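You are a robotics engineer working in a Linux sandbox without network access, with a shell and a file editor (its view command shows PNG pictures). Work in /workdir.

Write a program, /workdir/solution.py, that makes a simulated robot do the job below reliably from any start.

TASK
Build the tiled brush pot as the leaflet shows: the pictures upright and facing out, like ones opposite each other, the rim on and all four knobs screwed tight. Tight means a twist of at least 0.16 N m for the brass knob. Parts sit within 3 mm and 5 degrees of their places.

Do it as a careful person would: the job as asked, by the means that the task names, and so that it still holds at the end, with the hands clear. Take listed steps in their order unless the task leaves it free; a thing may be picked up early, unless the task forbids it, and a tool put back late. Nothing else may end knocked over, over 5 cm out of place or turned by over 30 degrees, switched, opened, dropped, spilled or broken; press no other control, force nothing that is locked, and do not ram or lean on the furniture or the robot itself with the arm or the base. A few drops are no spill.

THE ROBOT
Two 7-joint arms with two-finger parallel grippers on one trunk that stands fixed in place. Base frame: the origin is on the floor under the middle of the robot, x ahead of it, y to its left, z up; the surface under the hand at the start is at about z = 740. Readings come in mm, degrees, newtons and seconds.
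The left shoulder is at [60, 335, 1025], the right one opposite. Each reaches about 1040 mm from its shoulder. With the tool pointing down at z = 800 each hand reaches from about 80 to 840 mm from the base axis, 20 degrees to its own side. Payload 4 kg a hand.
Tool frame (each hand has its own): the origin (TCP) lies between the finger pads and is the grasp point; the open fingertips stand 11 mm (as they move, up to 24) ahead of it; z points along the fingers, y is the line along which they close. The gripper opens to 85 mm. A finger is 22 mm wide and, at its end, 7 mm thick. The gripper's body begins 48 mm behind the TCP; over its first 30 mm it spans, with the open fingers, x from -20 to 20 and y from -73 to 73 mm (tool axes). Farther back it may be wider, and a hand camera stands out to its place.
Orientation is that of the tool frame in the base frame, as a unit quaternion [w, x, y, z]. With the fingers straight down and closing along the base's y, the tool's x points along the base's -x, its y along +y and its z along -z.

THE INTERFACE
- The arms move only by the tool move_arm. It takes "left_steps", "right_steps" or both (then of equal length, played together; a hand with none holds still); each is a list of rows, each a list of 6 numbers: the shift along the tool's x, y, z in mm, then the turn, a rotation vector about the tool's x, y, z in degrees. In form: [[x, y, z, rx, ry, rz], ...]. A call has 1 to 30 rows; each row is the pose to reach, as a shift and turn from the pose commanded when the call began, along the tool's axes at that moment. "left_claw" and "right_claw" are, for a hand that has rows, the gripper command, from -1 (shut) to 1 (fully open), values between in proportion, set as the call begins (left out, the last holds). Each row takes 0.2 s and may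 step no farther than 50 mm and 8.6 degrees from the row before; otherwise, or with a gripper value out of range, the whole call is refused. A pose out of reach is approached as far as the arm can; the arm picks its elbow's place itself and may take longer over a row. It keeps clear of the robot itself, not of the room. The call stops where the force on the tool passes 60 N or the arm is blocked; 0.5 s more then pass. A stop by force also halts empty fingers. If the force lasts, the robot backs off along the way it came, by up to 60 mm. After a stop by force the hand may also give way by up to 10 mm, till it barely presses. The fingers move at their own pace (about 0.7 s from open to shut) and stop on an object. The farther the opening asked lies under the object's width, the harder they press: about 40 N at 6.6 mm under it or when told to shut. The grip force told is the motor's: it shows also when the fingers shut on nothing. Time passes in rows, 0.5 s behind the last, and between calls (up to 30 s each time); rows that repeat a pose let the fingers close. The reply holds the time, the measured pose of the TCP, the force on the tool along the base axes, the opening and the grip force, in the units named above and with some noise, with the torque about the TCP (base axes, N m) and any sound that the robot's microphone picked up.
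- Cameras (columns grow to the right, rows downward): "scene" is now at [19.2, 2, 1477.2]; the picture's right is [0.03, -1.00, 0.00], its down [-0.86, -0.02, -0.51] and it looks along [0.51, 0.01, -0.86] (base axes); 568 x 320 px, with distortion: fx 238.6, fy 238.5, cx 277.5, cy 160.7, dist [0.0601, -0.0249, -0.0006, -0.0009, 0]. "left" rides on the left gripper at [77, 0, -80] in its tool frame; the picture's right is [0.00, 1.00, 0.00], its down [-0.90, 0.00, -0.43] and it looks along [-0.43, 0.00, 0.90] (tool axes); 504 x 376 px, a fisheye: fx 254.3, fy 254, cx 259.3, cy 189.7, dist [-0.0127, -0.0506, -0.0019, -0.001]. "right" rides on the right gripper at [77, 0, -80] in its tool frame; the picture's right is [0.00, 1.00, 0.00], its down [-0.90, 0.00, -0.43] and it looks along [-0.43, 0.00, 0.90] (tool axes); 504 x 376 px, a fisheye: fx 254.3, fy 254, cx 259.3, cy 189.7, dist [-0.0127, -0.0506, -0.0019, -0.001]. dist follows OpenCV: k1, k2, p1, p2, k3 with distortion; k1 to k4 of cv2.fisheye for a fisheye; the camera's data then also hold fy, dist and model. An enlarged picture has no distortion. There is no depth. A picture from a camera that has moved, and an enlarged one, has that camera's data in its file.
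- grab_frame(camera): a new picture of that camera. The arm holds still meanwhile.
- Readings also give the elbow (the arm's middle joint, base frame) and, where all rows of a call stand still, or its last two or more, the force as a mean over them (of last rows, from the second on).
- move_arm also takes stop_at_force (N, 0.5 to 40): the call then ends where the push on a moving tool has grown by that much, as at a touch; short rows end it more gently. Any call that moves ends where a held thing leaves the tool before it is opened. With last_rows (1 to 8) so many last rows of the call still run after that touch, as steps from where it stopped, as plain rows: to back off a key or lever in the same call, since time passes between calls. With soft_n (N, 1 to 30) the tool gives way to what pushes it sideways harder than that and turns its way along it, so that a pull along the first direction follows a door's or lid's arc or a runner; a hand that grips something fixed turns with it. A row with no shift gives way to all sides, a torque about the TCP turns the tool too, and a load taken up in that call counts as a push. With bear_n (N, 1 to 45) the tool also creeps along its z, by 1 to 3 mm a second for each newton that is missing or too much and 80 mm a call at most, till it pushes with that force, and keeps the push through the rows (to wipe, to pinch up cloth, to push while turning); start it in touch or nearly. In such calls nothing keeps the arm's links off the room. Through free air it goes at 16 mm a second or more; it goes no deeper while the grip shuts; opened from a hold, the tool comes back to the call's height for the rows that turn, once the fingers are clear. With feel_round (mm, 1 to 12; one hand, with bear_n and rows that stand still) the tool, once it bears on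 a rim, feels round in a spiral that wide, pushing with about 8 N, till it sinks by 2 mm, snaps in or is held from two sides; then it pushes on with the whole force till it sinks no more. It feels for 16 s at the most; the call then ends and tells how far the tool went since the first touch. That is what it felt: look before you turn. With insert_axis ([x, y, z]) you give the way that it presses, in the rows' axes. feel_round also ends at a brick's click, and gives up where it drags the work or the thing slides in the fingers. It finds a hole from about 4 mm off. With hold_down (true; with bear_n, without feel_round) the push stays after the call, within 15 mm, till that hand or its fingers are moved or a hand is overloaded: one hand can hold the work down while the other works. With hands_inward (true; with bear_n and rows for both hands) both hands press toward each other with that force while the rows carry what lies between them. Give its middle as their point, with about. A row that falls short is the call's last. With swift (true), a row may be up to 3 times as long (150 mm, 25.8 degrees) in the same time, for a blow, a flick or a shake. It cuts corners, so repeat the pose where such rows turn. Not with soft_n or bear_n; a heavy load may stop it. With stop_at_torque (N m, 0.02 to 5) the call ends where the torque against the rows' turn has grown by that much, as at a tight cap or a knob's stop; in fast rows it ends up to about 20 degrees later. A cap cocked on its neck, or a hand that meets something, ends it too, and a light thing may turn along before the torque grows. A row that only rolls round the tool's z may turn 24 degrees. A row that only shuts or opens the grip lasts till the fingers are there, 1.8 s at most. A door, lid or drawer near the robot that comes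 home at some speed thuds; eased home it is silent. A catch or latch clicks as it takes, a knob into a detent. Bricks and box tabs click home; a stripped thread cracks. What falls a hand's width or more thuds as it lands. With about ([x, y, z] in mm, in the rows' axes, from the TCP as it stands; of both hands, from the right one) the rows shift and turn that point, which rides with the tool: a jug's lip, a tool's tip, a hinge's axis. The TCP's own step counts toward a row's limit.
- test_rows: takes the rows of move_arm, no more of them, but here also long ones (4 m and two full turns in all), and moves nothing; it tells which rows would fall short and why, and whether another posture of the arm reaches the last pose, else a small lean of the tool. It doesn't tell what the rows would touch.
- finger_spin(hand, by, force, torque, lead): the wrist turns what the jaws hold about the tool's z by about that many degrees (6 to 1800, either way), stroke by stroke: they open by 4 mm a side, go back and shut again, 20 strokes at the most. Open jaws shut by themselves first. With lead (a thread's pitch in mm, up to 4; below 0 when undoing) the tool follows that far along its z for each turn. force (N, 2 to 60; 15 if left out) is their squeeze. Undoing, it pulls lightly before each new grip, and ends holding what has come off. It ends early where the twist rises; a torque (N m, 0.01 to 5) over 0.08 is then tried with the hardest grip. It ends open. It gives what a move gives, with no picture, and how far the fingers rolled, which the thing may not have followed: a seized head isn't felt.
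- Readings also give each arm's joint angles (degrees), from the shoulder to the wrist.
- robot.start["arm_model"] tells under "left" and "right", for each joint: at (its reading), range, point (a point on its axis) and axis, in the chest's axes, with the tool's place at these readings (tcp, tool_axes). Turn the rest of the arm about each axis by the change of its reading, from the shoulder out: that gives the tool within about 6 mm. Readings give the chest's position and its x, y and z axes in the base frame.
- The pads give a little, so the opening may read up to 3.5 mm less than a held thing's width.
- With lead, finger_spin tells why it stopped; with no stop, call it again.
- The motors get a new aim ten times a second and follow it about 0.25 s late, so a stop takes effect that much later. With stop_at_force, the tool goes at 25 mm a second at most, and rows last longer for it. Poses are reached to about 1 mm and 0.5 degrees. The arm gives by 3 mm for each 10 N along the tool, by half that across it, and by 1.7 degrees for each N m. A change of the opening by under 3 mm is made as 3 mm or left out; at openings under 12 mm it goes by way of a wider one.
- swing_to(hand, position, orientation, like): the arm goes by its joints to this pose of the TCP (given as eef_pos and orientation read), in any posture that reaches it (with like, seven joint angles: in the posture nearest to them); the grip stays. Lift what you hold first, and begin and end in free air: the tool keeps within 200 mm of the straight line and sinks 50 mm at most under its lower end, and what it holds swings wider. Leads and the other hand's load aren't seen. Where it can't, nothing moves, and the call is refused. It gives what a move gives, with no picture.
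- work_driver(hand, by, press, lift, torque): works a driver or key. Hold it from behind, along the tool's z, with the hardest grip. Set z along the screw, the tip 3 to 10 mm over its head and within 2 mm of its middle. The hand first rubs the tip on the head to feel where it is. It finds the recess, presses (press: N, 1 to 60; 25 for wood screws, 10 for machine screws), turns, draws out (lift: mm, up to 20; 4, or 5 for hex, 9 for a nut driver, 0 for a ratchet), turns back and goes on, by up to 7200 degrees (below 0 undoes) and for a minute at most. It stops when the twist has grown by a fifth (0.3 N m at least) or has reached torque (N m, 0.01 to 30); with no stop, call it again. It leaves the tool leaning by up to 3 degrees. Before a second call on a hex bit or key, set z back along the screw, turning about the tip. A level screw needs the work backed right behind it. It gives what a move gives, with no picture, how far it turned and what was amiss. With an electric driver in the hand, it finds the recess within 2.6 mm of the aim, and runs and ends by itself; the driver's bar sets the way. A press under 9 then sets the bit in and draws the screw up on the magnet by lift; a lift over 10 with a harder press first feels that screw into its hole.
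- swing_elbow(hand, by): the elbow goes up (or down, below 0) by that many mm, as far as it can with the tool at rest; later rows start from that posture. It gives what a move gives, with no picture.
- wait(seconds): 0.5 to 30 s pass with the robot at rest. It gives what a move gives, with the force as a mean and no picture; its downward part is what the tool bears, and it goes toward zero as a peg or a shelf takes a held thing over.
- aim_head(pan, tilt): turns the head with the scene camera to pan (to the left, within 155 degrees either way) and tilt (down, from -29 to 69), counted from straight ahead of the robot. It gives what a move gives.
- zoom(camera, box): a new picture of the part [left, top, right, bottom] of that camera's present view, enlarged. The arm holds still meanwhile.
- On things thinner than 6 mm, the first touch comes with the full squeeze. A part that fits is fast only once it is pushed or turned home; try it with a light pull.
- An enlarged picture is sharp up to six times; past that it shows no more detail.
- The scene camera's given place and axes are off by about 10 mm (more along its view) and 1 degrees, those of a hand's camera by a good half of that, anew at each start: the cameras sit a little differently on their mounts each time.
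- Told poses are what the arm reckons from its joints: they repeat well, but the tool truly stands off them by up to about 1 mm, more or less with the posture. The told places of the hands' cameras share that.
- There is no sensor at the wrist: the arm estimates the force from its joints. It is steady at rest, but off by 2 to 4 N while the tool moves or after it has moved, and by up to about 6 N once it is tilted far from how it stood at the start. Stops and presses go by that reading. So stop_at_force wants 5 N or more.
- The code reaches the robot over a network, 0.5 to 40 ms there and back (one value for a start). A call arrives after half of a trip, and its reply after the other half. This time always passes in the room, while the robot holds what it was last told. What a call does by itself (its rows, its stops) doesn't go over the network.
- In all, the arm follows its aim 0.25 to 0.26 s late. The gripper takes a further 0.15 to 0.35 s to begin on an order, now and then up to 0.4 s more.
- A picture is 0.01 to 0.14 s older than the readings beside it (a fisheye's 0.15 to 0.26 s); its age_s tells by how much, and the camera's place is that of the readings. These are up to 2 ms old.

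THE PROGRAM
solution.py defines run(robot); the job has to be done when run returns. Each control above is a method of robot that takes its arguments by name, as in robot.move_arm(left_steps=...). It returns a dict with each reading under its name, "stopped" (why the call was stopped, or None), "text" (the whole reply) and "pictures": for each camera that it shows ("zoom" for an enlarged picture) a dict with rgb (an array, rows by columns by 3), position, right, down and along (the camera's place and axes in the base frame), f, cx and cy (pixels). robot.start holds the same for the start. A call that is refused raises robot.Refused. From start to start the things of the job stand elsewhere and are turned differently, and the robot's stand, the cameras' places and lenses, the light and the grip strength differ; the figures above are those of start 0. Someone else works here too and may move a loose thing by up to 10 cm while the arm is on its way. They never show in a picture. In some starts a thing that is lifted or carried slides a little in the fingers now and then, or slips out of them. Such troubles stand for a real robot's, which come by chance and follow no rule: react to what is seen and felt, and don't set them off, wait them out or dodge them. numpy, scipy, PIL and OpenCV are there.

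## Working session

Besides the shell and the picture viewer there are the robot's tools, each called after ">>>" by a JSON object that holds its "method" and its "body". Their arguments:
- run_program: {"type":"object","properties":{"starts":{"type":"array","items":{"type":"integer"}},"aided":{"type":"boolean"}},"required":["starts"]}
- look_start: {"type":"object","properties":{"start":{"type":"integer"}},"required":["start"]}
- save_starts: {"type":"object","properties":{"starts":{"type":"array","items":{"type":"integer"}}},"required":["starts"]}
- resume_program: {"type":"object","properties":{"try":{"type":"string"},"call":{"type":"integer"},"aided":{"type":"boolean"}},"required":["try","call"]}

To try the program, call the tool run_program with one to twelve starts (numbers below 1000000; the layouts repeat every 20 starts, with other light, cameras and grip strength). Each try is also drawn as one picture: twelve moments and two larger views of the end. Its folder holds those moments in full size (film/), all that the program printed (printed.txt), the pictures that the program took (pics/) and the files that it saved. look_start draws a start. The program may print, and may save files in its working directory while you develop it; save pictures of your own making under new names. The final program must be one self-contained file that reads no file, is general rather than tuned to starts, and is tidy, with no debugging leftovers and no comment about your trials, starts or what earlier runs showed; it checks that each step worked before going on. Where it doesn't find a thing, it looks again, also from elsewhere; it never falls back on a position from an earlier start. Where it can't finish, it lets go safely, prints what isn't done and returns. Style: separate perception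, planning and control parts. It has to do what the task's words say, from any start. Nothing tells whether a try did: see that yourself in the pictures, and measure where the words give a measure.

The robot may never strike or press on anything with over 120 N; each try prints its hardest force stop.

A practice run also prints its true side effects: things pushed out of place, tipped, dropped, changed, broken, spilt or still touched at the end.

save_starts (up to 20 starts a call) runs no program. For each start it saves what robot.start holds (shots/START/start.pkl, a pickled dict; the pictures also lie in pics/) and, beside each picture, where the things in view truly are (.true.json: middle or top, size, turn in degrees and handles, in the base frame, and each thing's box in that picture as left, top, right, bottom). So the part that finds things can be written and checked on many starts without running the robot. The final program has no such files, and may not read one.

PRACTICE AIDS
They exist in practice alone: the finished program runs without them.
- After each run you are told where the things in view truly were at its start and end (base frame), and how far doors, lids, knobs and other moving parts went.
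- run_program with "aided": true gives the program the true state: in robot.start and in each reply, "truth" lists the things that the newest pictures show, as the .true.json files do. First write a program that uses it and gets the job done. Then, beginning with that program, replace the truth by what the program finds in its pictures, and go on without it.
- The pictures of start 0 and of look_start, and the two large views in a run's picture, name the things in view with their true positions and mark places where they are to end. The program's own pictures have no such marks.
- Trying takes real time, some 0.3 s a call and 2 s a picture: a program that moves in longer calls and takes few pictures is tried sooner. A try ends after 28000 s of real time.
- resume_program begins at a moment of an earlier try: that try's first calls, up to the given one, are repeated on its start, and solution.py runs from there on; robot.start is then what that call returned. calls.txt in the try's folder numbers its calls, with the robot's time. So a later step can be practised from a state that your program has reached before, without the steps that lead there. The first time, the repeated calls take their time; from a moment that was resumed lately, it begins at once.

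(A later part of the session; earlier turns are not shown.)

```bash
cd /workdir && cat src/edges.py
```

```text
# ======================================================================================
# Perception, 1: matching a part's edges with pictures
# ======================================================================================

# How far a part may be from where it is expected: along x, y, z, then about x, y, z
ON_TABLE = (6.0, 6.0, 0.7, 0.1, 0.1, 4.0)
UNMOVED = (2.0, 2.0, 0.7, 0.1, 0.1, 1.0)
IN_HOLDER = (4.0, 4.0, 1.0, 1.0, 1.0, 4.0)
IN_FINGERS = (1.2, 1.0, 3.0, 0.5, 0.7, 0.7)
SLIPPED = (3.0, 1.0, 7.0, 2.0, 3.0, 1.5)
ANY_WAY = (6.0, 6.0, 5.0, 1.0, 1.0, 3.0)

# Brightness and two colour differences; wood and table often differ only in colour
CONTRASTS = np.array([[0.3, 0.5, 0.2], [0.8, 0.0, -0.8], [0.4, -0.8, 0.4]])


@dataclass
class View:
    """An undistorted picture from a hand's camera."""
    image: np.ndarray
    camera: np.ndarray
    focal: float
    centre: np.ndarray
    hand: list  # the gripper and its load

    @property
    def eye(self):
        return self.camera[:3, 3]

    def project(self, points):
        """Pixel positions, and whether they are in the picture."""
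        local = transform(inverse(self.camera), points)
        pixels = self.focal * local[..., :2] / np.maximum(local[..., 2:], 1.0) + self.centre
        size = np.array(self.image.shape[1::-1])
        return pixels, (local[..., 2] > 1) & np.all((pixels > 1) & (pixels < size - 2), axis=-1)

    def sample(self, points, layer=None):
        """Values of the picture, or of a layer of the same size, at a two-dimensional array of points."""
        pixels = self.project(points)[0].astype(np.float32)
        return cv2.remap(self.image if layer is None else layer, pixels[..., 0], pixels[..., 1],
                         cv2.INTER_LINEAR, borderMode=cv2.BORDER_REPLICATE)

    def shows(self, points, others=()):
        return self.project(points)[1] & ~Solids([*self.hand, *others]).hide(points, self.eye, 0.5)


class Lens:
    """A hand's fisheye camera: where it sits on the tool and what it can see."""

    def __init__(self, picture, tool):
        self.mount = inverse(tool) @ self.told_pose(picture)
        self.error = np.eye(4)
        self.focal, self.centre = picture['f'], np.array([picture['cx'], picture['cy']])
        self.distortion = np.array(picture['dist'])
        self.size = np.array(picture['rgb'].shape[1::-1])

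    @staticmethod
    def told_pose(picture):
        axes = np.column_stack([picture[name] for name in ('right', 'down', 'along')])
        return pose(picture['position'], Rotation.from_matrix(axes).as_matrix())

    def pixels(self, tool, points):
        local = transform(inverse(tool @ self.mount @ self.error), points)
        radius = np.linalg.norm(local[:, :2], axis=1, keepdims=True)
        angle = np.minimum(np.arctan2(radius, local[:, 2:]), 1.2)
        angle = angle * (1 + angle ** (2 * np.arange(1, 5)) @ self.distortion[:4, None])
        return self.centre + self.focal * angle * unit(local[:, :2])

    def sees(self, tool, points, others):
        pixels = self.pixels(tool, points)
        inside = np.all((pixels > 5) & (pixels < self.size - 5) & (np.abs(pixels - self.centre) < 190), axis=1)
        return inside & ~Solids(others).hide(points, (tool @ self.mount @ self.error)[:3, 3], 0.5)

    def box_around(self, tool, points, margin):
        """The piece of the picture that holds the points, with a margin in millimetres."""
        around = (points[:, None] + margin * np.r_[np.eye(3), -np.eye(3)]).reshape(-1, 3)
        pixels = np.clip(self.pixels(tool, around), np.maximum(self.centre - 190, 0), np.minimum(self.centre + 190, self.size))
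        half = min(max(42, np.ptp(pixels, axis=0).max() / 2), self.size.min() / 2)
        middle = np.clip((pixels.min(0) + pixels.max(0)) / 2, half, self.size - half)
        return [int(value) for value in np.r_[middle - half, middle + half]]

    def view(self, picture, hand):
        return View(picture['rgb'].astype(np.float32), self.told_pose(picture) @ self.error, picture['f'],
                    np.array([picture['cx'], picture['cy']]), hand)


@dataclass
class Edges:
    """Visible edge points, and the contrast met at a row of offsets across each of them."""
    points: np.ndarray
    normals: np.ndarray
    grain: np.ndarray  # millimetres per pixel
    offsets: np.ndarray
    contrast: np.ndarray

    @property
    def tolerance(self):
        return np.hypot(0.25, 0.8 * self.grain)

    def slopes(self, frame):
        """How far each point moves across its edge for each small shift and turn of the frame."""
        points, normals = transform(inverse(frame), self.points), self.normals @ frame[:3, :3]
        return np.c_[normals, np.radians(np.cross(points, normals))]

    def nearest(self, expected, spread):
        """Offset and contrast of the best edge near the expected offset."""
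        c = self.contrast
        peaks = (c[:, 1:-1] >= c[:, :-2]) & (c[:, 1:-1] > c[:, 2:])
        nearness = np.exp(-0.5 * ((self.offsets[1:-1] - expected[:, None]) / spread[:, None]) ** 2)
        best = np.argmax(peaks * c[:, 1:-1] * nearness, axis=1) + 1
        rows = np.arange(len(c))
        before, at, after = (c[rows, best + k] for k in (-1, 0, 1))
        between = np.clip(0.5 * (before - after) / np.minimum(before - 2 * at + after, -1e-6), -0.5, 0.5)
        return self.offsets[best] + between * (self.offsets[1] - self.offsets[0]), at * peaks[rows, best - 1]

    def support(self, expected):
        """How much more contrast lies at the expected offsets than a little beside them."""
        agreement = []
        for aside in (0.0, -2.5, 2.5):
            aim = expected + aside * self.tolerance
            offsets, contrast = self.nearest(aim, self.tolerance)
            agreement.append(np.mean(contrast * np.exp(-0.5 * ((offsets - aim) / (0.8 * self.tolerance)) ** 2)))
        return float(agreement[0] - np.mean(agreement[1:]))


@dataclass
class Match:
    motion: np.ndarray  # takes the parts from where they were expected to where they are
    support: float  # how clearly the pictures show their edges there, from about 0 to 1
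    count: int

    @property
    def found(self):
        return self.support > 0.25


def visible_edges(parts, view, others):
    points = np.concatenate([transform(part.pose, part.shape.points) for part in parts])
    tangents = np.concatenate([part.shape.tangents @ part.pose[:3, :3].T for part in parts])
    faces = np.concatenate([part.shape.faces @ part.pose[:3, :3].T for part in parts])
    sharp = np.concatenate([part.shape.sharp for part in parts])
    sight = unit(view.eye - points)
    facing = np.einsum('nkj,nj->nk', faces, sight) > 0
    normals = np.cross(tangents, sight)
    keep = np.where(sharp, facing.any(1), facing[:, 0] != facing[:, 1]) & (np.linalg.norm(normals, axis=1) > 0.15)
    keep[keep] = view.shows(points[keep], others) & ~Solids(parts).hide(points[keep], view.eye, -0.4)
    return points[keep], unit(normals[keep]), np.cross(sight, unit(normals))[keep]


def read_edges(parts, views, others, reach):
    offsets = np.linspace(-reach, reach, 81)
    step = offsets[1] - offsets[0]
    rows = []
    for view in views:
        points, normals, tangents = visible_edges(parts, view, others)
        if len(points) == 0:
            continue
        grain = transform(inverse(view.camera), points)[:, 2] / view.focal
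        across = points[:, None] + offsets[:, None] * normals[:, None]
        colours = np.mean([view.sample(across + (k * grain[:, None] * tangents)[:, None]) for k in (-2, 0, 2)], axis=0)
        blur = max(0.8, np.median(grain) / step, 0.1 / step)
        change = ndimage.gaussian_filter1d(colours @ CONTRASTS.T, blur, axis=1, order=1, mode='nearest')
        level = ndimage.gaussian_filter1d(colours.mean(2), 6 * blur, axis=1, mode='nearest')
        strength = np.linalg.norm(change, axis=2) * blur / (level + 25)
        strength = np.maximum(strength - 0.7 * ndimage.gaussian_filter1d(strength, 4 * blur, axis=1, mode='nearest'), 0)
        rows.append((points, normals, grain, strength / (strength + 0.02)))
    if not rows:
        return None
    points, normals, grain, contrast = (np.concatenate(column) for column in zip(*rows))
    return Edges(points, normals, grain, offsets, contrast)


def search_motion(edges, frame, slack, so_far, scales):
    """The motion, within the slack, that lays the edges on the most contrast; searched ever more finely."""
    random = np.random.default_rng(0)
    chosen = random.permutation(len(edges.points))[:400]
    slopes, contrast = edges.slopes(frame)[chosen], edges.contrast[chosen]
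    step = edges.offsets[1] - edges.offsets[0]
    best = np.zeros((1, 6))
    for scale in scales:
        spread = np.linalg.inv(6 * slopes.T @ slopes / len(slopes) / scale ** 2 + np.diag(slack ** -2))
        tries = best[random.integers(len(best), size=2000)] + random.multivariate_normal(np.zeros(6), spread, 2000)
        tries = np.r_[best, tries]
        smooth = ndimage.gaussian_filter1d(contrast, max(0.7, min(1.5, 0.25 * scale) / step), axis=1, mode='constant')
        smooth = np.pad(smooth, ((0, 0), (1, 1)))
        columns = np.clip(np.rint((tries @ slopes.T - edges.offsets[0]) / step).astype(int) + 1, 0, smooth.shape[1] - 1)
        likelihood = np.exp(-0.01 * np.sum(((so_far + tries) / slack) ** 2, axis=1))
        best = tries[np.argsort(-smooth[np.arange(len(slopes)), columns].mean(1) * likelihood)[:30]]
    return best[0]


def refine_motion(edges, frame, slack, so_far):
    """A robust least-squares step onto the nearest edges, and how well it lands on them."""
    slopes, tolerance = edges.slopes(frame), edges.tolerance
    motion = np.zeros(6)
    for spread in (1.5, 1.0, 1.0):
        offsets, contrast = edges.nearest(slopes @ motion, 1.5 * spread * tolerance)
        misfit = (offsets - slopes @ motion) / tolerance
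        weights = contrast / (1 + (misfit / spread) ** 2) ** 2 / tolerance ** 2 * min(1.0, 100 / len(offsets))
        motion = np.linalg.solve(slopes.T @ (weights[:, None] * slopes) + np.diag(slack ** -2),
                                 slopes.T @ (weights * offsets) - so_far / slack ** 2)
    return motion, edges.support(slopes @ motion)


def support(parts, views, others):
    """How clearly the views show the parts' edges just where they are."""
    edges = read_edges(parts, views, others, 3.5)
    return edges.support(np.zeros(len(edges.points))) if edges else 0.0


def match(parts, views, slack, others=(), frame=None):
    """Move the parts as one body, about the frame, till their edges lie on those in the views."""
    slack = np.array(slack, float)
    frame = pose(parts[0].middle, parts[0].pose[:3, :3]) if frame is None else frame
    step, clearness, edges = np.zeros(6), 0.0, None
    for reach, scales in ((2.5 * slack[:3].max() + 2, (30, 3, 1.5, 0.8)), (3.5, (1.2, 0.8, 0.5, 0.25)), (3.5, None)):
        moved = frame @ pose(step[:3], turn(step[3:]))
        edges = read_edges([part.at(moved @ inverse(frame) @ part.pose) for part in parts], views, others, reach)
        if edges is None or len(edges.points) < 15:
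            return Match(np.eye(4), 0.0, 0)
        pivot = pose(moved[:3, 3], frame[:3, :3])
        if scales:
            step = step + search_motion(edges, pivot, slack, step, scales)
        else:
            change, clearness = refine_motion(edges, pivot, slack, step)
            step = step + change
    return Match(frame @ pose(step[:3], turn(step[3:])) @ inverse(frame), clearness, len(edges.points))


def match_near_first(parts, views, slacks, others=(), frame=None):
    """A match within the first slack, unless a wider one is clearly better."""
    best = None
    for slack in slacks:
        seen = match(parts, views, slack, others, frame)
        if best is None or seen.support > best.support + 0.06:
            best = seen
    return best


def camera_error(views, poses):
    """How a camera really sits against its told place, from the poses that it saw of the pot's base."""
    centre = pose(UP * ROD_TIP / 2)

    def misfit(guess):
        error, base = pose(guess[:3], turn(guess[3:6])), upright(*guess[6:]) @ centre
        rows = [guess[:3] / 6, guess[3:6] / 1.0, [(guess[8] - TABLE_Z) / 0.3]]
        for view, seen in zip(views, poses):
            off = inverse(base) @ view.camera @ error @ inverse(view.camera) @ seen @ centre
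            rows += [off[:3, 3] / 0.5, turn_vector(off) / 0.15]
        return np.concatenate(rows)

    start = np.r_[np.zeros(6), poses[0][:2, 3], TABLE_Z, yaw_of(poses[0])]
    result = least_squares(misfit, start, loss='soft_l1')
    return pose(result.x[:3], turn(result.x[3:6])), upright(*result.x[6:]), float(np.sqrt(np.mean(result.fun ** 2)))
```

```bash
cd /workdir && cat src/survey.py
```

```text
# ======================================================================================
# Perception, 2: finding things on the table
# ======================================================================================

CELL = 2.0
MAP_X, MAP_Y = np.meshgrid(np.arange(200, 940, CELL), np.arange(-700, 700, CELL), indexing='ij')

# A footprint: its half sizes, those of its window, and the turn after which it looks the same
FOOTPRINTS = {
    'base': ((64, 64), None, 90), 'rim': ((60, 60), (35, 35), 90), 'knob': ((7, 7), None, 1),
    'stand': ((35, 125), None, 180), 'rack': ((47.5, 125), None, 180),
}


class TableMap:
    """The table from above. Only what several views agree on is kept, so tall things do not smear."""

    def __init__(self, views, others=()):
        cells = np.dstack([MAP_X, MAP_Y, np.full(MAP_X.shape, TABLE_Z + 8)])
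        warmth, light = zip(*(self.layers(view, cells, others) for view in views))
        self.warmth = self.agreed(warmth)
        self.wood = np.clip((self.warmth - 0.15) / 0.2, 0, 1)
        self.paper = np.clip((self.agreed(light) - 0.1) / 0.2, 0, 1)

    @staticmethod
    def layers(view, cells, others):
        """How much redder and how much lighter than the bare table each cell looks."""
        coarse = cells[::5, ::5]
        shown = view.shows(coarse.reshape(-1, 3), others).reshape(coarse.shape[:2])
        shown = ndimage.binary_erosion(shown, border_value=1).repeat(5, 0).repeat(5, 1)
        colour = np.log(view.sample(cells) + 4)
        warmth, light = colour[..., 0] - colour[..., 2], colour.mean(2)
        middle = shown & (MAP_X > 340) & (MAP_X < 700) & (np.abs(MAP_Y) < 480)
        if not middle.any():
            return np.full(shown.shape, np.inf), np.full(shown.shape, np.inf)
        warmth -= np.percentile(warmth[middle], 35)
        light -= np.median(light[middle & (np.abs(warmth) < 0.08)])
        return np.where(shown, warmth, np.inf), np.where(shown, light, np.inf)

    @staticmethod
    def agreed(layers):
        """The lower quartile over the views that show a cell."""
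        rank = np.isfinite(layers).sum(0) // 4
        values = np.take_along_axis(np.sort(layers, axis=0), rank[None], axis=0)[0]
        return np.where(np.isfinite(values), values, 0).astype(np.float32)

    @staticmethod
    def best_place(layer, pattern, size, yaws):
        """Where a pattern, a function that says what is inside and outside it, fits the layer best."""
        steps = np.arange(-size, size + 1, CELL)
        x, y = np.meshgrid(steps, steps, indexing='ij')
        best = (-np.inf, None)
        for yaw in yaws:
            cos, sin = np.cos(np.radians(yaw)), np.sin(np.radians(yaw))
            inside, outside = pattern(cos * x + sin * y, cos * y - sin * x)
            kernel = (inside / inside.sum() - outside / outside.sum()).astype(np.float32)
            scores = cv2.filter2D(layer, -1, kernel, borderType=cv2.BORDER_CONSTANT)
            cell = np.unravel_index(np.argmax(scores), scores.shape)
            if scores[cell] > best[0]:
                best = (scores[cell], upright(MAP_X[cell], MAP_Y[cell], TABLE_Z, yaw))
        return best

    def take(self, kind):
        """The best wood-coloured footprint of this kind, if there is one; it is then rubbed out."""
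        (half_x, half_y), window, period = FOOTPRINTS[kind]
        gap = 9 if kind == 'knob' else 2

        def pattern(x, y):
            beyond = np.maximum(np.abs(x) - half_x, np.abs(y) - half_y)
            hollow = (np.abs(x) < window[0]) & (np.abs(y) < window[1]) if window else np.zeros(x.shape, bool)
            return (beyond < 0) & ~hollow, ((beyond > gap) & (beyond < gap + 10)) | hollow

        size = 2 * round(np.hypot(half_x + gap + 10, half_y + gap + 10) / 2)
        score, place = self.best_place(self.wood, pattern, size, np.arange(0, period, 3))
        return self.rub_out(Part(kind, place), 5) if score > 0.55 else None

    def take_knobs(self, count):
        knobs = []
        for _ in range(count + 4):
            knob = self.take('knob')
            if knob is None or len(knobs) == count:
                break
            if self.warmth[np.hypot(MAP_X - knob.pose[0, 3], MAP_Y - knob.pose[1, 3]) < 8].mean() > 0.5:
                knobs.append(knob)
        return knobs

    def take_leaflet(self):
        """The tent card, by the long bright foot that it turns to the robot."""
        def pattern(x, y):
            span = np.abs(y) < 210
            beside = (np.abs(y) > 214) & (np.abs(y) < 240) & (x > 0) & (x < 30)
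            return span & (x > 0) & (x < 30), (span & (x < -4) & (x > -24)) | beside

        score, place = self.best_place(np.maximum(self.paper, self.wood), pattern, 244, np.arange(-30, 31, 2))
        return self.rub_out(Part('leaflet', place), 8) if score > 0.5 else None

    def without(self, parts):
        for part in parts:
            self.rub_out(part, 5)
        return self

    def rub_out(self, part, margin):
        low, high = part.shape.boxes[:, 0].min(0) - margin, part.shape.boxes[:, 1].max(0) + margin
        cells = transform(inverse(part.pose), np.dstack([MAP_X, MAP_Y, np.full(MAP_X.shape, TABLE_Z + 8)]))
        covered = np.all((cells > low) & (cells < high), axis=2)
        self.wood[covered] = self.paper[covered] = 0
        return part


def picture_on(tile, views, others):
    """Which picture the views show on the tile's -y face: a red fish, a blue flower or none."""
    x, z = np.meshgrid(np.linspace(-26, 26, 27), np.linspace(48, 84, 19))
    points = transform(tile.pose, np.dstack([x, np.full(x.shape, -3.6), z]))
    colours = []
    for view in views:
        if unit(view.eye - tile.middle) @ tile.pose[:3, 1] < -0.12:
            colours.append(view.sample(points).reshape(-1, 3)[view.shows(points.reshape(-1, 3), others)])
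    if sum(map(len, colours)) < 200:
        return None
    colours = np.log(np.concatenate(colours) + 4)
    red, green, blue = (colours - np.median(colours - colours.mean(1, keepdims=True), axis=0)).T
    fish, flower = np.mean(red - green > 0.22), np.mean(blue - red > 0.22)
    if max(fish, flower) < 0.08:
        return None
    return 'fish' if fish > flower else 'flower'


def turned_to_grooves(post, views, others):
    """The post's pose, turned by quarters so that its grooves lie where the views show notches in its top."""
    sides = [post.pose @ upright(0, 0, 0, yaw) for yaw in range(0, 360, 90)]
    notched = np.array([support([Part('post', side, SHAPES['notch'])], views, others) for side in sides])
    return sides[np.argmax(notched + np.roll(notched, -1))]


def locate(part, view, others):
    """The pose of a loose part near where it is expected, or None."""
    slack = ON_TABLE if part.kind in ('rim', 'knob') else IN_HOLDER
    seen = match([part], [view], slack, others)
    part = part.at(seen.motion @ part.pose)
    turns = {'post': lambda: [turned_to_grooves(part, [view], others)],
             'knob': lambda: [part.pose @ upright(0, 0, 0, yaw) for yaw in (0, -10, 10)]}.get(part.kind, lambda: [part.pose])
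    seen, start = max(((match([part.at(start)], [view], (1, 1, *slack[2:]), others), start) for start in turns()),
                      key=lambda pair: pair[0].support)
    return seen.motion @ start if seen.found else None


def identify(expected, view, others):
    """The post or tile that stands at a place in a holder, or None; a tile counts only if its picture shows."""
    found = locate(expected, view, others)
    if found is None:
        return None
    if expected.kind == 'post':
        return expected.at(found)
    for tile in (expected.at(found), expected.at(found @ upright(0, 0, 0, 180))):
        tile.picture = picture_on(tile, [view], others)
        if tile.picture:
            return tile
    return None
```

```bash
cd /workdir && cat src/planning.py src/control.py
```

```text
# ======================================================================================
# Planning: reach, routes, viewpoints and grasps
# ======================================================================================

SIDES = {'left': 1.0, 'right': -1.0}
WRIST_BACK = 309.5  # from the TCP back to the wrist
UPPER_ARM, FOREARM = 420.8, 314.3
FULL_STRETCH = 726.0  # from shoulder to wrist, a little short of the straight arm
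NEAREST_WRIST = 215.0
FULL_BEND = 112.0
CRUISE_Z = 1085.0  # the hand is over everything on the table here
STROKE = 270.0  # of the wrist, in screwing


@dataclass
class Handling:
    """How a kind of part is gripped and put in; heights in millimetres."""
    width: float
    opening: float
    look_from: float  # over the grasp
    lift: float  # that frees it from its holder
    entry: float  # over its seat, where it first meets the pot
    hover: float  # over its seat, where it is well above the rods


HANDLING = {
    'post': Handling(24.0, 46, 52, 35, ROD_TIP - SOCKET_FLOOR, ROD_TIP - SOCKET_FLOOR + 11),
    'tile': Handling(7.0, 30, 54, 40, SOCKET_FLOOR + POST_HEIGHT - PLATE_TOP, ROD_TIP - PLATE_TOP + 11),
    'rim': Handling(25.0, 48, 70, 25, ROD_TIP - RIM_SEAT, ROD_TIP - RIM_SEAT + 15),
    'knob': Handling(21.2, 38, 55, 20, KNOB_SINK, KNOB_SINK + 22),
}


def shoulder(hand):
    return np.array([60.0, SIDES[hand] * 335.0, 1025.0])


def wrist_offset(hand, tool):
    return tool[:3, 3] - WRIST_BACK * tool[:3, 2] - shoulder(hand)


def winding(hand, tool):
    """How far the last joint is turned from its one end, near 0, towards its other, near 340."""
    return (SIDES[hand] * (tool_yaw(tool) - bearing(wrist_offset(hand, tool))) + 10) % 360 - 10


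def wound_yaw(hand, tool, wound):
    """The tool's yaw, counted on through full turns, at about that winding."""
    rough = bearing(wrist_offset(hand, tool)) + SIDES[hand] * wound
    return rough + wrap(tool_yaw(tool) - rough)


def wrist_bend(hand, tool):
    """The angle between the forearm and the tool, with the elbow up."""
    offset = wrist_offset(hand, tool)
    stretch, level = np.linalg.norm(offset), np.linalg.norm(offset[:2])
    droop = np.arccos(np.clip((FOREARM ** 2 + stretch ** 2 - UPPER_ARM ** 2) / (2 * FOREARM * stretch), -1, 1))
    slope = np.arctan2(offset[2], level) - droop
    return np.degrees(np.arccos(np.clip(np.r_[np.cos(slope) * offset[:2] / level, np.sin(slope)] @ tool[:3, 2], -1, 1)))


def strain(hand, tool):
    """How awkward a pose is for an arm: 0 is easy, infinite is out of reach."""
    offset = wrist_offset(hand, tool)
    stretch, level = np.linalg.norm(offset), np.linalg.norm(offset[:2])
    wound = winding(hand, tool)
    if stretch > FULL_STRETCH or level < NEAREST_WRIST or not 10 < wound < 335:
        return np.inf
    bend = wrist_bend(hand, tool)
    if bend > FULL_BEND:
        return np.inf
    excess = [(stretch - 670) / 25, (300 - level) / 50, (abs(wound - 175) - 120) / 25, (bend - 100) / 10, (25 - bend) / 15]
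    return float(np.sum(np.maximum(excess, 0) ** 2))


def within_reach(hand, tool, stretch=FULL_STRETCH):
    """The pose, tipped outwards and shifted level towards or away from the shoulder as far as is needed."""
    excess = wrist_bend(hand, tool) - FULL_BEND - 1
    if excess > 0:
        tool = pose(tool[:3, 3], turn(excess * unit(np.cross(wrist_offset(hand, tool), UP))) @ tool[:3, :3])
    offset = wrist_offset(hand, tool)
    level = np.linalg.norm(offset[:2])
    wanted = np.clip(level, NEAREST_WRIST, np.sqrt(stretch ** 2 - offset[2] ** 2))
    return shifted(tool, np.r_[offset[:2] * (wanted / level - 1), 0])


def line(start, start_yaw, goal, goal_yaw, spacing=4.0):
    """Closely spaced poses after the start, up to the goal."""
    leans = [turn_vector(turn([0, 0, -yaw]) @ tool[:3, :3] @ POINT_DOWN)
             for tool, yaw in ((start, start_yaw), (goal, goal_yaw))]
    shift, swing = goal[:3, 3] - start[:3, 3], goal_yaw - start_yaw
    count = int(max(1, np.ceil(np.linalg.norm(shift) / spacing), np.ceil(np.hypot(swing, np.linalg.norm(leans[1] - leans[0])))))
    return [pose(start[:3, 3] + share * shift,
                 turn([0, 0, start_yaw + share * swing]) @ turn(leans[0] + share * (leans[1] - leans[0])) @ POINT_DOWN)
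            for share in np.arange(1, count + 1) / count]


def rows_along(path, step, swing):
    """Poses on a closely spaced path that lie a step or a swing apart, with shorter steps at both ends."""
    moves = [inverse(one) @ other for one, other in zip(path, path[1:])]
    lengths = np.cumsum([0] + [max(np.linalg.norm(move[:3, 3]) / step, np.linalg.norm(turn_vector(move)) / swing)
                               for move in moves])
    count = int(np.ceil(lengths[-1])) if lengths[-1] > 1 else 0
    return [path[i] for i in np.searchsorted(lengths, (np.arange(count) + 0.5) * lengths[-1] / max(count, 1))] + path[-1:]


def room(tool, body, solids):
    """The gap between the things on the table and points that ride with the tool."""
    return solids.clearance(transform(tool, body))


def route(hand, start, start_yaw, goal, body, solids):
    """Stretches of poses that take the tool up as far as is needed, across, and down to the goal."""
    goal_yaw = wound_yaw(hand, goal, winding(hand, goal))
    ends = [(transform(tool, body[::20])[:, :2], room(tool, body, solids)) for tool in (start, goal)]

    def is_clear(tool, margin):
        places = transform(tool, body[::20])[:, :2]
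        needed = min(margin, *(gap - 1 + 0.2 * np.abs(places - end).max() for end, gap in ends))
        return room(tool, body, solids) >= needed and transform(tool, body)[:, 2].min() > TABLE_Z

    for margin, height in itertools.product((20, 8), max(start[2, 3], goal[2, 3]) + np.arange(0, 300, 15)):
        stops = [(start, start_yaw), (goal, goal_yaw)]
        stops[1:1] = [(at_height(tool, height), yaw) for tool, yaw in stops if height - tool[2, 3] > 10]
        stretches = [[within_reach(hand, tool, FULL_STRETCH + 3) for tool in line(*one, *other)]
                     for one, other in zip(stops, stops[1:])]
        if all(is_clear(tool, margin) for stretch in stretches for tool in stretch[::3]):
            return stretches
    return None


def cheapest(options, further_cost):
    """The best of (cost, option) pairs, working out the further cost only where it may matter."""
    best_cost, best = np.inf, None
    for cost, option in sorted(options, key=lambda pair: pair[0]):
        if cost >= best_cost:
            break
        cost += further_cost(option)
        if cost < best_cost:
            best_cost, best = cost, option
    return best_cost, best


def rest_pose(hand):
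    return tool_pose((330, SIDES[hand] * 520, CRUISE_Z), SIDES[hand] * 70)


def survey_poses(hand):
    """High poses from which a hand's camera covers its half of the table."""
    places = [np.array([x, SIDES[hand] * y, CRUISE_Z]) for x, y in ((450, 380), (620, 330), (600, 60), (440, 60))]
    return [tool_pose(place, bearing(place - shoulder(hand)) + SIDES[hand] * 20) for place in places]


def circling_poses(hand, base):
    """Poses from which the camera sees the pot's base from all round."""
    above = transform(base.pose, UP * 205)
    poses = []
    for wound, lean, ahead in ((20, 0, -15), (100, 0, 25), (180, 20, 25), (260, 0, -5), (325, -10, 25)):
        tool = tool_pose(above, bearing(above - shoulder(hand)) + SIDES[hand] * wound, lean)
        poses.append(within_reach(hand, at_height(tool @ pose((ahead, 0, 0)), above[2]), 712))
    return poses


def glancing_poses(tool, hand):
    """Poses a little higher and round about, from which a hand that carries something sees what is near."""
    middle = at_height(tool, max(tool[2, 3] + 30, 1000))[:3, 3]
    return [within_reach(hand, tool_pose(middle + turn([0, 0, yaw]) @ (40, 0, 0), yaw), 712)
            for yaw in bearing(middle - shoulder(hand)) + SIDES[hand] * np.array([50, 130, 210, 290])]


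def viewpoint(arms, eye, targets):
    """The arm and the pose that best show the targets from about the eye."""
    options = []
    for arm, yaw, lean in itertools.product(arms, range(0, 360, 15), (0, 15, -15)):
        tool = tool_pose((0, 0, 0), yaw, lean)
        wanted = shifted(tool, eye - (tool @ arm.lens.mount)[:3, 3])
        tool = within_reach(arm.hand, wanted, 700)
        options.append((strain(arm.hand, tool) + abs(lean) / 30 + flat_distance(tool, wanted) / 30, (arm, tool)))

    def unseen(option):
        arm, tool = option
        return 20 * np.mean(~arm.lens.sees(tool, targets, arm.occluders(tool)))

    return cheapest(options, unseen)[1]


def sighting_pose(arm, hover, base):
    """A pose near the hover from which the nearest rods' tips show past the gripper and its load."""
    tips = transform(base.pose, [(x, y, ROD_TIP) for x, y in CORNERS])
    needed = 1 + 2 * (np.linalg.norm((tips - arm.carried(hover)[0].middle)[:, :2], axis=1) < 55)
    back = -unit(hover[:3, 0] * (1, 1, 0))
    options = [within_reach(arm.hand, shifted(hover, back * distance), 722) for distance in (0, 20, 40, 60)]
    return max(options, key=lambda tool: needed @ arm.lens.sees(tool, tips, arm.occluders(tool)))


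def grasps(part):
    """(Cost, tool pose in the part's frame) for the ways to grip an upright part."""
    tip = fingertip_reach(HANDLING[part.kind].width)
    result = []
    for lean in (0, 15, 30, -15):
        low_corner = pose((5 * np.sign(lean), 0, -tip))
        height = 1.5 + 6 * abs(np.sin(np.radians(lean)))
        if part.kind == 'post':
            tools = [tool_pose((0, 0, POST_HEIGHT - 11), yaw, lean) for yaw in range(0, 360, 90)]
        elif part.kind == 'tile':
            tools = [tool_pose((0, 0, TILE_HEIGHT - 7), yaw, lean) for yaw in (0, 180)]
        elif part.kind == 'rim':
            tools = [upright(0, 0, 0, side) @ tool_pose((0, 47.5, height), yaw, lean) @ low_corner
                     for side in range(0, 360, 90) for yaw in (0, 180)]
        else:
            tools = [tool_pose((0, 0, height), yaw, lean) @ low_corner for yaw in range(0, 360, 30)]
        result += [(abs(lean) / 10 + (lean < 0), tool) for tool in tools]
    return result


def seats(kind, place):
    """The poses, in the frame of the pot's base, in which a part fills one of the four places."""
    quarter = upright(0, 0, 0, 90 * place)
    if kind == 'post':
        return [quarter @ upright(-PITCH, -PITCH, SOCKET_FLOOR)]
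    if kind == 'tile':
        return [quarter @ upright(0, -PITCH, PLATE_TOP)]
    if kind == 'rim':
        return [upright(0, 0, RIM_SEAT, yaw) for yaw in range(0, 360, 90)]
    return [quarter @ upright(-PITCH, -PITCH, ROD_TIP - KNOB_SINK, yaw) for yaw in range(0, 360, 30)]


@dataclass
class Transfer:
    hand: str
    part: Part
    grasp: np.ndarray
    place: int
    seat: np.ndarray


def crowding(tool, kind, height, solids):
    """How tight it is for the open gripper at a pose and on its way down there."""
    body = gripper_shape(HANDLING[kind].opening).skin
    gap = min(room(raised(tool, up), body, solids) for up in np.linspace(0, height, 4))
    return np.inf if gap < 4 else (max(0, 20 - gap) / 7) ** 2


def plan_transfer(parts, place, base, others, busy_hand):
    """The easiest way to bring one of the parts to a place in the pot, and its cost."""
    kind = parts[0].kind
    handling = HANDLING[kind]
    options = []
    for part, hand in itertools.product(parts, SIDES):
        for cost, grasp in grasps(part):
            pick = part.pose @ grasp
            cost += (hand != busy_hand) + strain(hand, raised(pick, handling.look_from)) + 0.2 * strain(hand, pick)
            for seat in seats(kind, place) if np.isfinite(cost) else ():
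                put = base.pose @ seat @ grasp
                swing = abs(winding(hand, put) - winding(hand, pick)) / 300
                options.append((cost + swing + strain(hand, raised(put, handling.hover)) + 0.2 * strain(hand, put),
                                Transfer(hand, part, grasp, place, seat)))
    solids = {part: Solids([other for other in others if other is not part]) for part in parts}
    at_pick = {}

    def further_cost(transfer):
        part, grasp = transfer.part, transfer.grasp
        key = (part, grasp.tobytes())
        if key not in at_pick:
            at_pick[key] = crowding(part.pose @ grasp, kind, handling.look_from, solids[part])
        if np.isinf(at_pick[key]):
            return np.inf
        return at_pick[key] + 0.3 * crowding(base.pose @ transfer.seat @ grasp, kind, handling.hover, solids[part])

    return cheapest(options, further_cost)


def plan_seat(arm, places, base):
    """The easiest place and seat for a part that is in the hand already."""
    kind = arm.load.kind
    return min(((place, seat) for place in places for seat in seats(kind, place)), key=lambda option: strain(
        arm.hand, raised(base.pose @ option[1] @ inverse(arm.load.pose), HANDLING[kind].hover)))


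def centred_in_fingers(held, grasp):
    """A part's pose in the tool frame once the fingers have drawn it to their middle."""
    return shifted(held, (0, -(held @ grasp)[1, 3], 0))


def screwing_poses(hand, knob):
    """The tool's poses at the start and end of a long tightening stroke on a knob that sits on a rod."""
    tool = knob.pose @ tool_pose((0, 0, 2.5 + fingertip_reach(HANDLING['knob'].width)), 0)
    middle = bearing(wrist_offset(hand, tool)) + SIDES[hand] * 172
    middle += wrap(yaw_of(knob.pose) - middle - STROKE / 2, 30)
    return [tool_pose(tool[:3, 3], middle + side * STROKE / 2) for side in (1, -1)]


def plan_screwing(arms, knob, busy_hand):
    """The arm that best reaches a knob on the pot, and its stroke."""
    strokes = [(arm, screwing_poses(arm.hand, knob)) for arm in arms]
    return min(strokes, key=lambda option: (option[0].hand != busy_hand)
               + strain(option[0].hand, raised(option[1][0], HANDLING['knob'].look_from)))


# ======================================================================================
# Control: moving one arm, gripping and taking pictures
# ======================================================================================

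ROWS_PER_CALL = 28
ROW_SWING = 7.4
ROW_ROLL = 12.0


class Mishap(Exception):
    """A step did not go as planned; the table has to be looked at anew."""


class Link:
    """The robot and its newest readings."""

    def __init__(self, robot):
        self.robot = robot
        self.readings = robot.start

    def call(self, name, **arguments):
        try:
            reply = getattr(self.robot, name)(**arguments)
        except self.robot.Refused as refusal:
            raise Mishap(f'{name} was refused: {refusal}') from refusal
        if 'left_eef_pos' in reply:
            self.readings = reply
        return reply


class Arm:
    def __init__(self, link, hand):
        self.link, self.hand = link, hand
        self.lens = Lens(link.readings['pictures'][hand], self.pose)
        self.load = None  # the held part, posed in the tool frame

    def reading(self, name):
        return self.link.readings[f'{self.hand}_{name}']

    @property
    def pose(self):
        w, x, y, z = self.reading('orientation')
        return pose(self.reading('eef_pos'), Rotation.from_quat([x, y, z, w]).as_matrix())

    @property
    def yaw(self):
        return wound_yaw(self.hand, self.pose, 180 - self.reading('joint angles')[6])

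    @property
    def opening(self):
        return self.reading('grip_width')

    def gripper(self, tool=None):
        return Part('gripper', self.pose if tool is None else tool, gripper_shape(round(self.opening)))

    def carried(self, tool=None):
        """The held part in the base frame, as a list of one or none."""
        return [self.load.at((self.pose if tool is None else tool) @ self.load.pose)] if self.load else []

    def occluders(self, tool=None):
        return [self.gripper(tool), *self.carried(tool)]

    @property
    def body(self):
        """Points on the gripper and its load, in the tool frame."""
        return np.concatenate([transform(part.pose, part.shape.skin) for part in self.occluders(np.eye(4))])

    def send(self, poses, **options):
        """One call through the poses; tells why it was stopped, if it was."""
        steps = [inverse(self.pose) @ tool for tool in poses]
        rows = [[float(value) for value in np.r_[step[:3, 3], turn_vector(step)]] for step in steps]
        stopped = self.link.call('move_arm', **{f'{self.hand}_steps': rows}, **options)['stopped']
        if self.load and self.opening < HANDLING[self.load.kind].width - 4.5:
            kind, self.load = self.load.kind, None
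            raise Mishap(f'the {kind} slipped out of the fingers')
        return stopped

    def follow(self, path, step, still=0, **options):
        """Go along closely spaced poses, in as many calls as that takes."""
        rows = rows_along([self.pose, *path], step, ROW_SWING)
        size = int(np.ceil(len(rows) / np.ceil(len(rows) / ROWS_PER_CALL)))
        for first in range(0, len(rows), size):
            pause = rows[-1:] * still if first + size >= len(rows) else []
            stopped = self.send(rows[first:first + size] + pause, **options)
            if stopped:
                return stopped
        return None

    def glide(self, goal, step=20.0, still=0, **options):
        """A straight move."""
        path = line(self.pose, self.yaw, goal, self.yaw + wrap(tool_yaw(goal) - self.yaw), step / 4)
        return self.follow(path, step, still, **options)

    def feel_to(self, goal, force, step):
        """A slow straight move that ends at a touch; tells whether there was one.

        The force reading drifts as the arm moves, so a touch counts only if the tool then gets no farther.
        """
        for _ in range(6):
            before = self.pose
            if not self.glide(goal, step, stop_at_force=force):
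                return False
            if self.miss(before)[0] < 1.5:
                break
            step = 2.0 if self.reading('force')[2] > force / 2 else step
            if self.reading('force')[2] > 2 * force:
                break
        return True

    def miss(self, goal):
        off = inverse(goal) @ self.pose
        return float(np.linalg.norm(off[:3, 3])), float(np.linalg.norm(turn_vector(off)))

    def travel(self, goal, solids, still=2):
        """A move through free air, over whatever is in the way."""
        stretches = route(self.hand, self.pose, self.yaw, goal, self.body, solids)
        if stretches is None:
            raise Mishap(f'there is no clear way for the {self.hand} arm')
        for stretch in stretches:
            sinks = self.pose[2, 3] - stretch[-1][2, 3] > 2 * flat_distance(self.pose, stretch[-1])
            stopped = self.follow(stretch, 25.0 if sinks else 42.0, still if stretch is stretches[-1] else 0)
            distance, angle = self.miss(stretch[-1])
            if stopped or distance > 8 or angle > 4:
                raise Mishap(f'the {self.hand} arm did not arrive: {stopped or "out of reach"}')

    def home_in(self, goal, point):
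        """Come down on a pose till a point that rides with the tool is right over its place."""
        for _ in range(4):
            self.glide(goal, step=10.0)
            if np.linalg.norm((transform(self.pose, point) - transform(goal, point))[:2]) < 0.5:
                return

    def set_opening(self, width):
        if abs(width - self.opening) > 3:
            self.send([self.pose], **{f'{self.hand}_claw': float(np.clip(width / 42.5 - 1, -1, 1))})

    def release(self, width):
        self.load = None
        self.set_opening(width)

    def roll(self, goal, degrees, **options):
        """Turn about the tool's own axis, by about that much, while drifting to the goal."""
        path = line(self.pose, self.yaw, goal, self.yaw + degrees + wrap(tool_yaw(goal) - self.yaw - degrees))
        return self.send(rows_along([self.pose, *path], 10.0, ROW_ROLL), **options)

    def spin(self, degrees, torque):
        """Let the wrist tighten what is between the fingers; tells whether it reached the torque."""
        reply = self.link.call('finger_spin', hand=self.hand, by=degrees, torque=torque, lead=1.0)
        return 'torque' in (reply['stopped'] or '')

    @property
    def is_contorted(self):
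        joints = self.reading('joint angles')
        return abs(joints[0]) > 105 or abs(joints[2]) > 125 or abs(joints[4]) > 120 or joints[5] < 0

    def swing(self, goal):
        """Go by the joints to a pose in free air, arriving with the elbow up."""
        x, y, z, w = Rotation.from_matrix(goal[:3, :3]).as_quat()
        like = [-bearing(wrist_offset(self.hand, goal)), 20, 0, 90, 0, 70, 180 - winding(self.hand, goal)]
        self.link.call('swing_to', hand=self.hand, position=goal[:3, 3].tolist(),
                       orientation=[float(value) for value in (w, x, y, z)], like=[float(value) for value in like])

    def snap(self, box, occluders):
        return self.lens.view(self.link.call('zoom', camera=self.hand, box=box)['pictures']['zoom'], occluders)

    def picture_of(self, parts, margin, occluders):
        points = np.concatenate([transform(part.pose, part.shape.points) for part in parts])
        seen = self.lens.sees(self.pose, points, occluders)
        return self.snap(self.lens.box_around(self.pose, points[seen] if seen.any() else points, margin), occluders)

    def look_at(self, parts, margin):
        """An enlarged picture of what the gripper and its load leave in sight of the parts."""
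        return self.picture_of(parts, margin, self.occluders())

    def check_load(self):
        """See how the held part lies in the fingers now."""
        view = self.picture_of(self.carried(), 10, [self.gripper()])
        seen = match_near_first(self.carried(), [view], (IN_FINGERS, SLIPPED), frame=self.pose)
        if seen.found:
            self.load = self.load.at(inverse(self.pose) @ seen.motion @ self.pose @ self.load.pose)
        return seen.found
```

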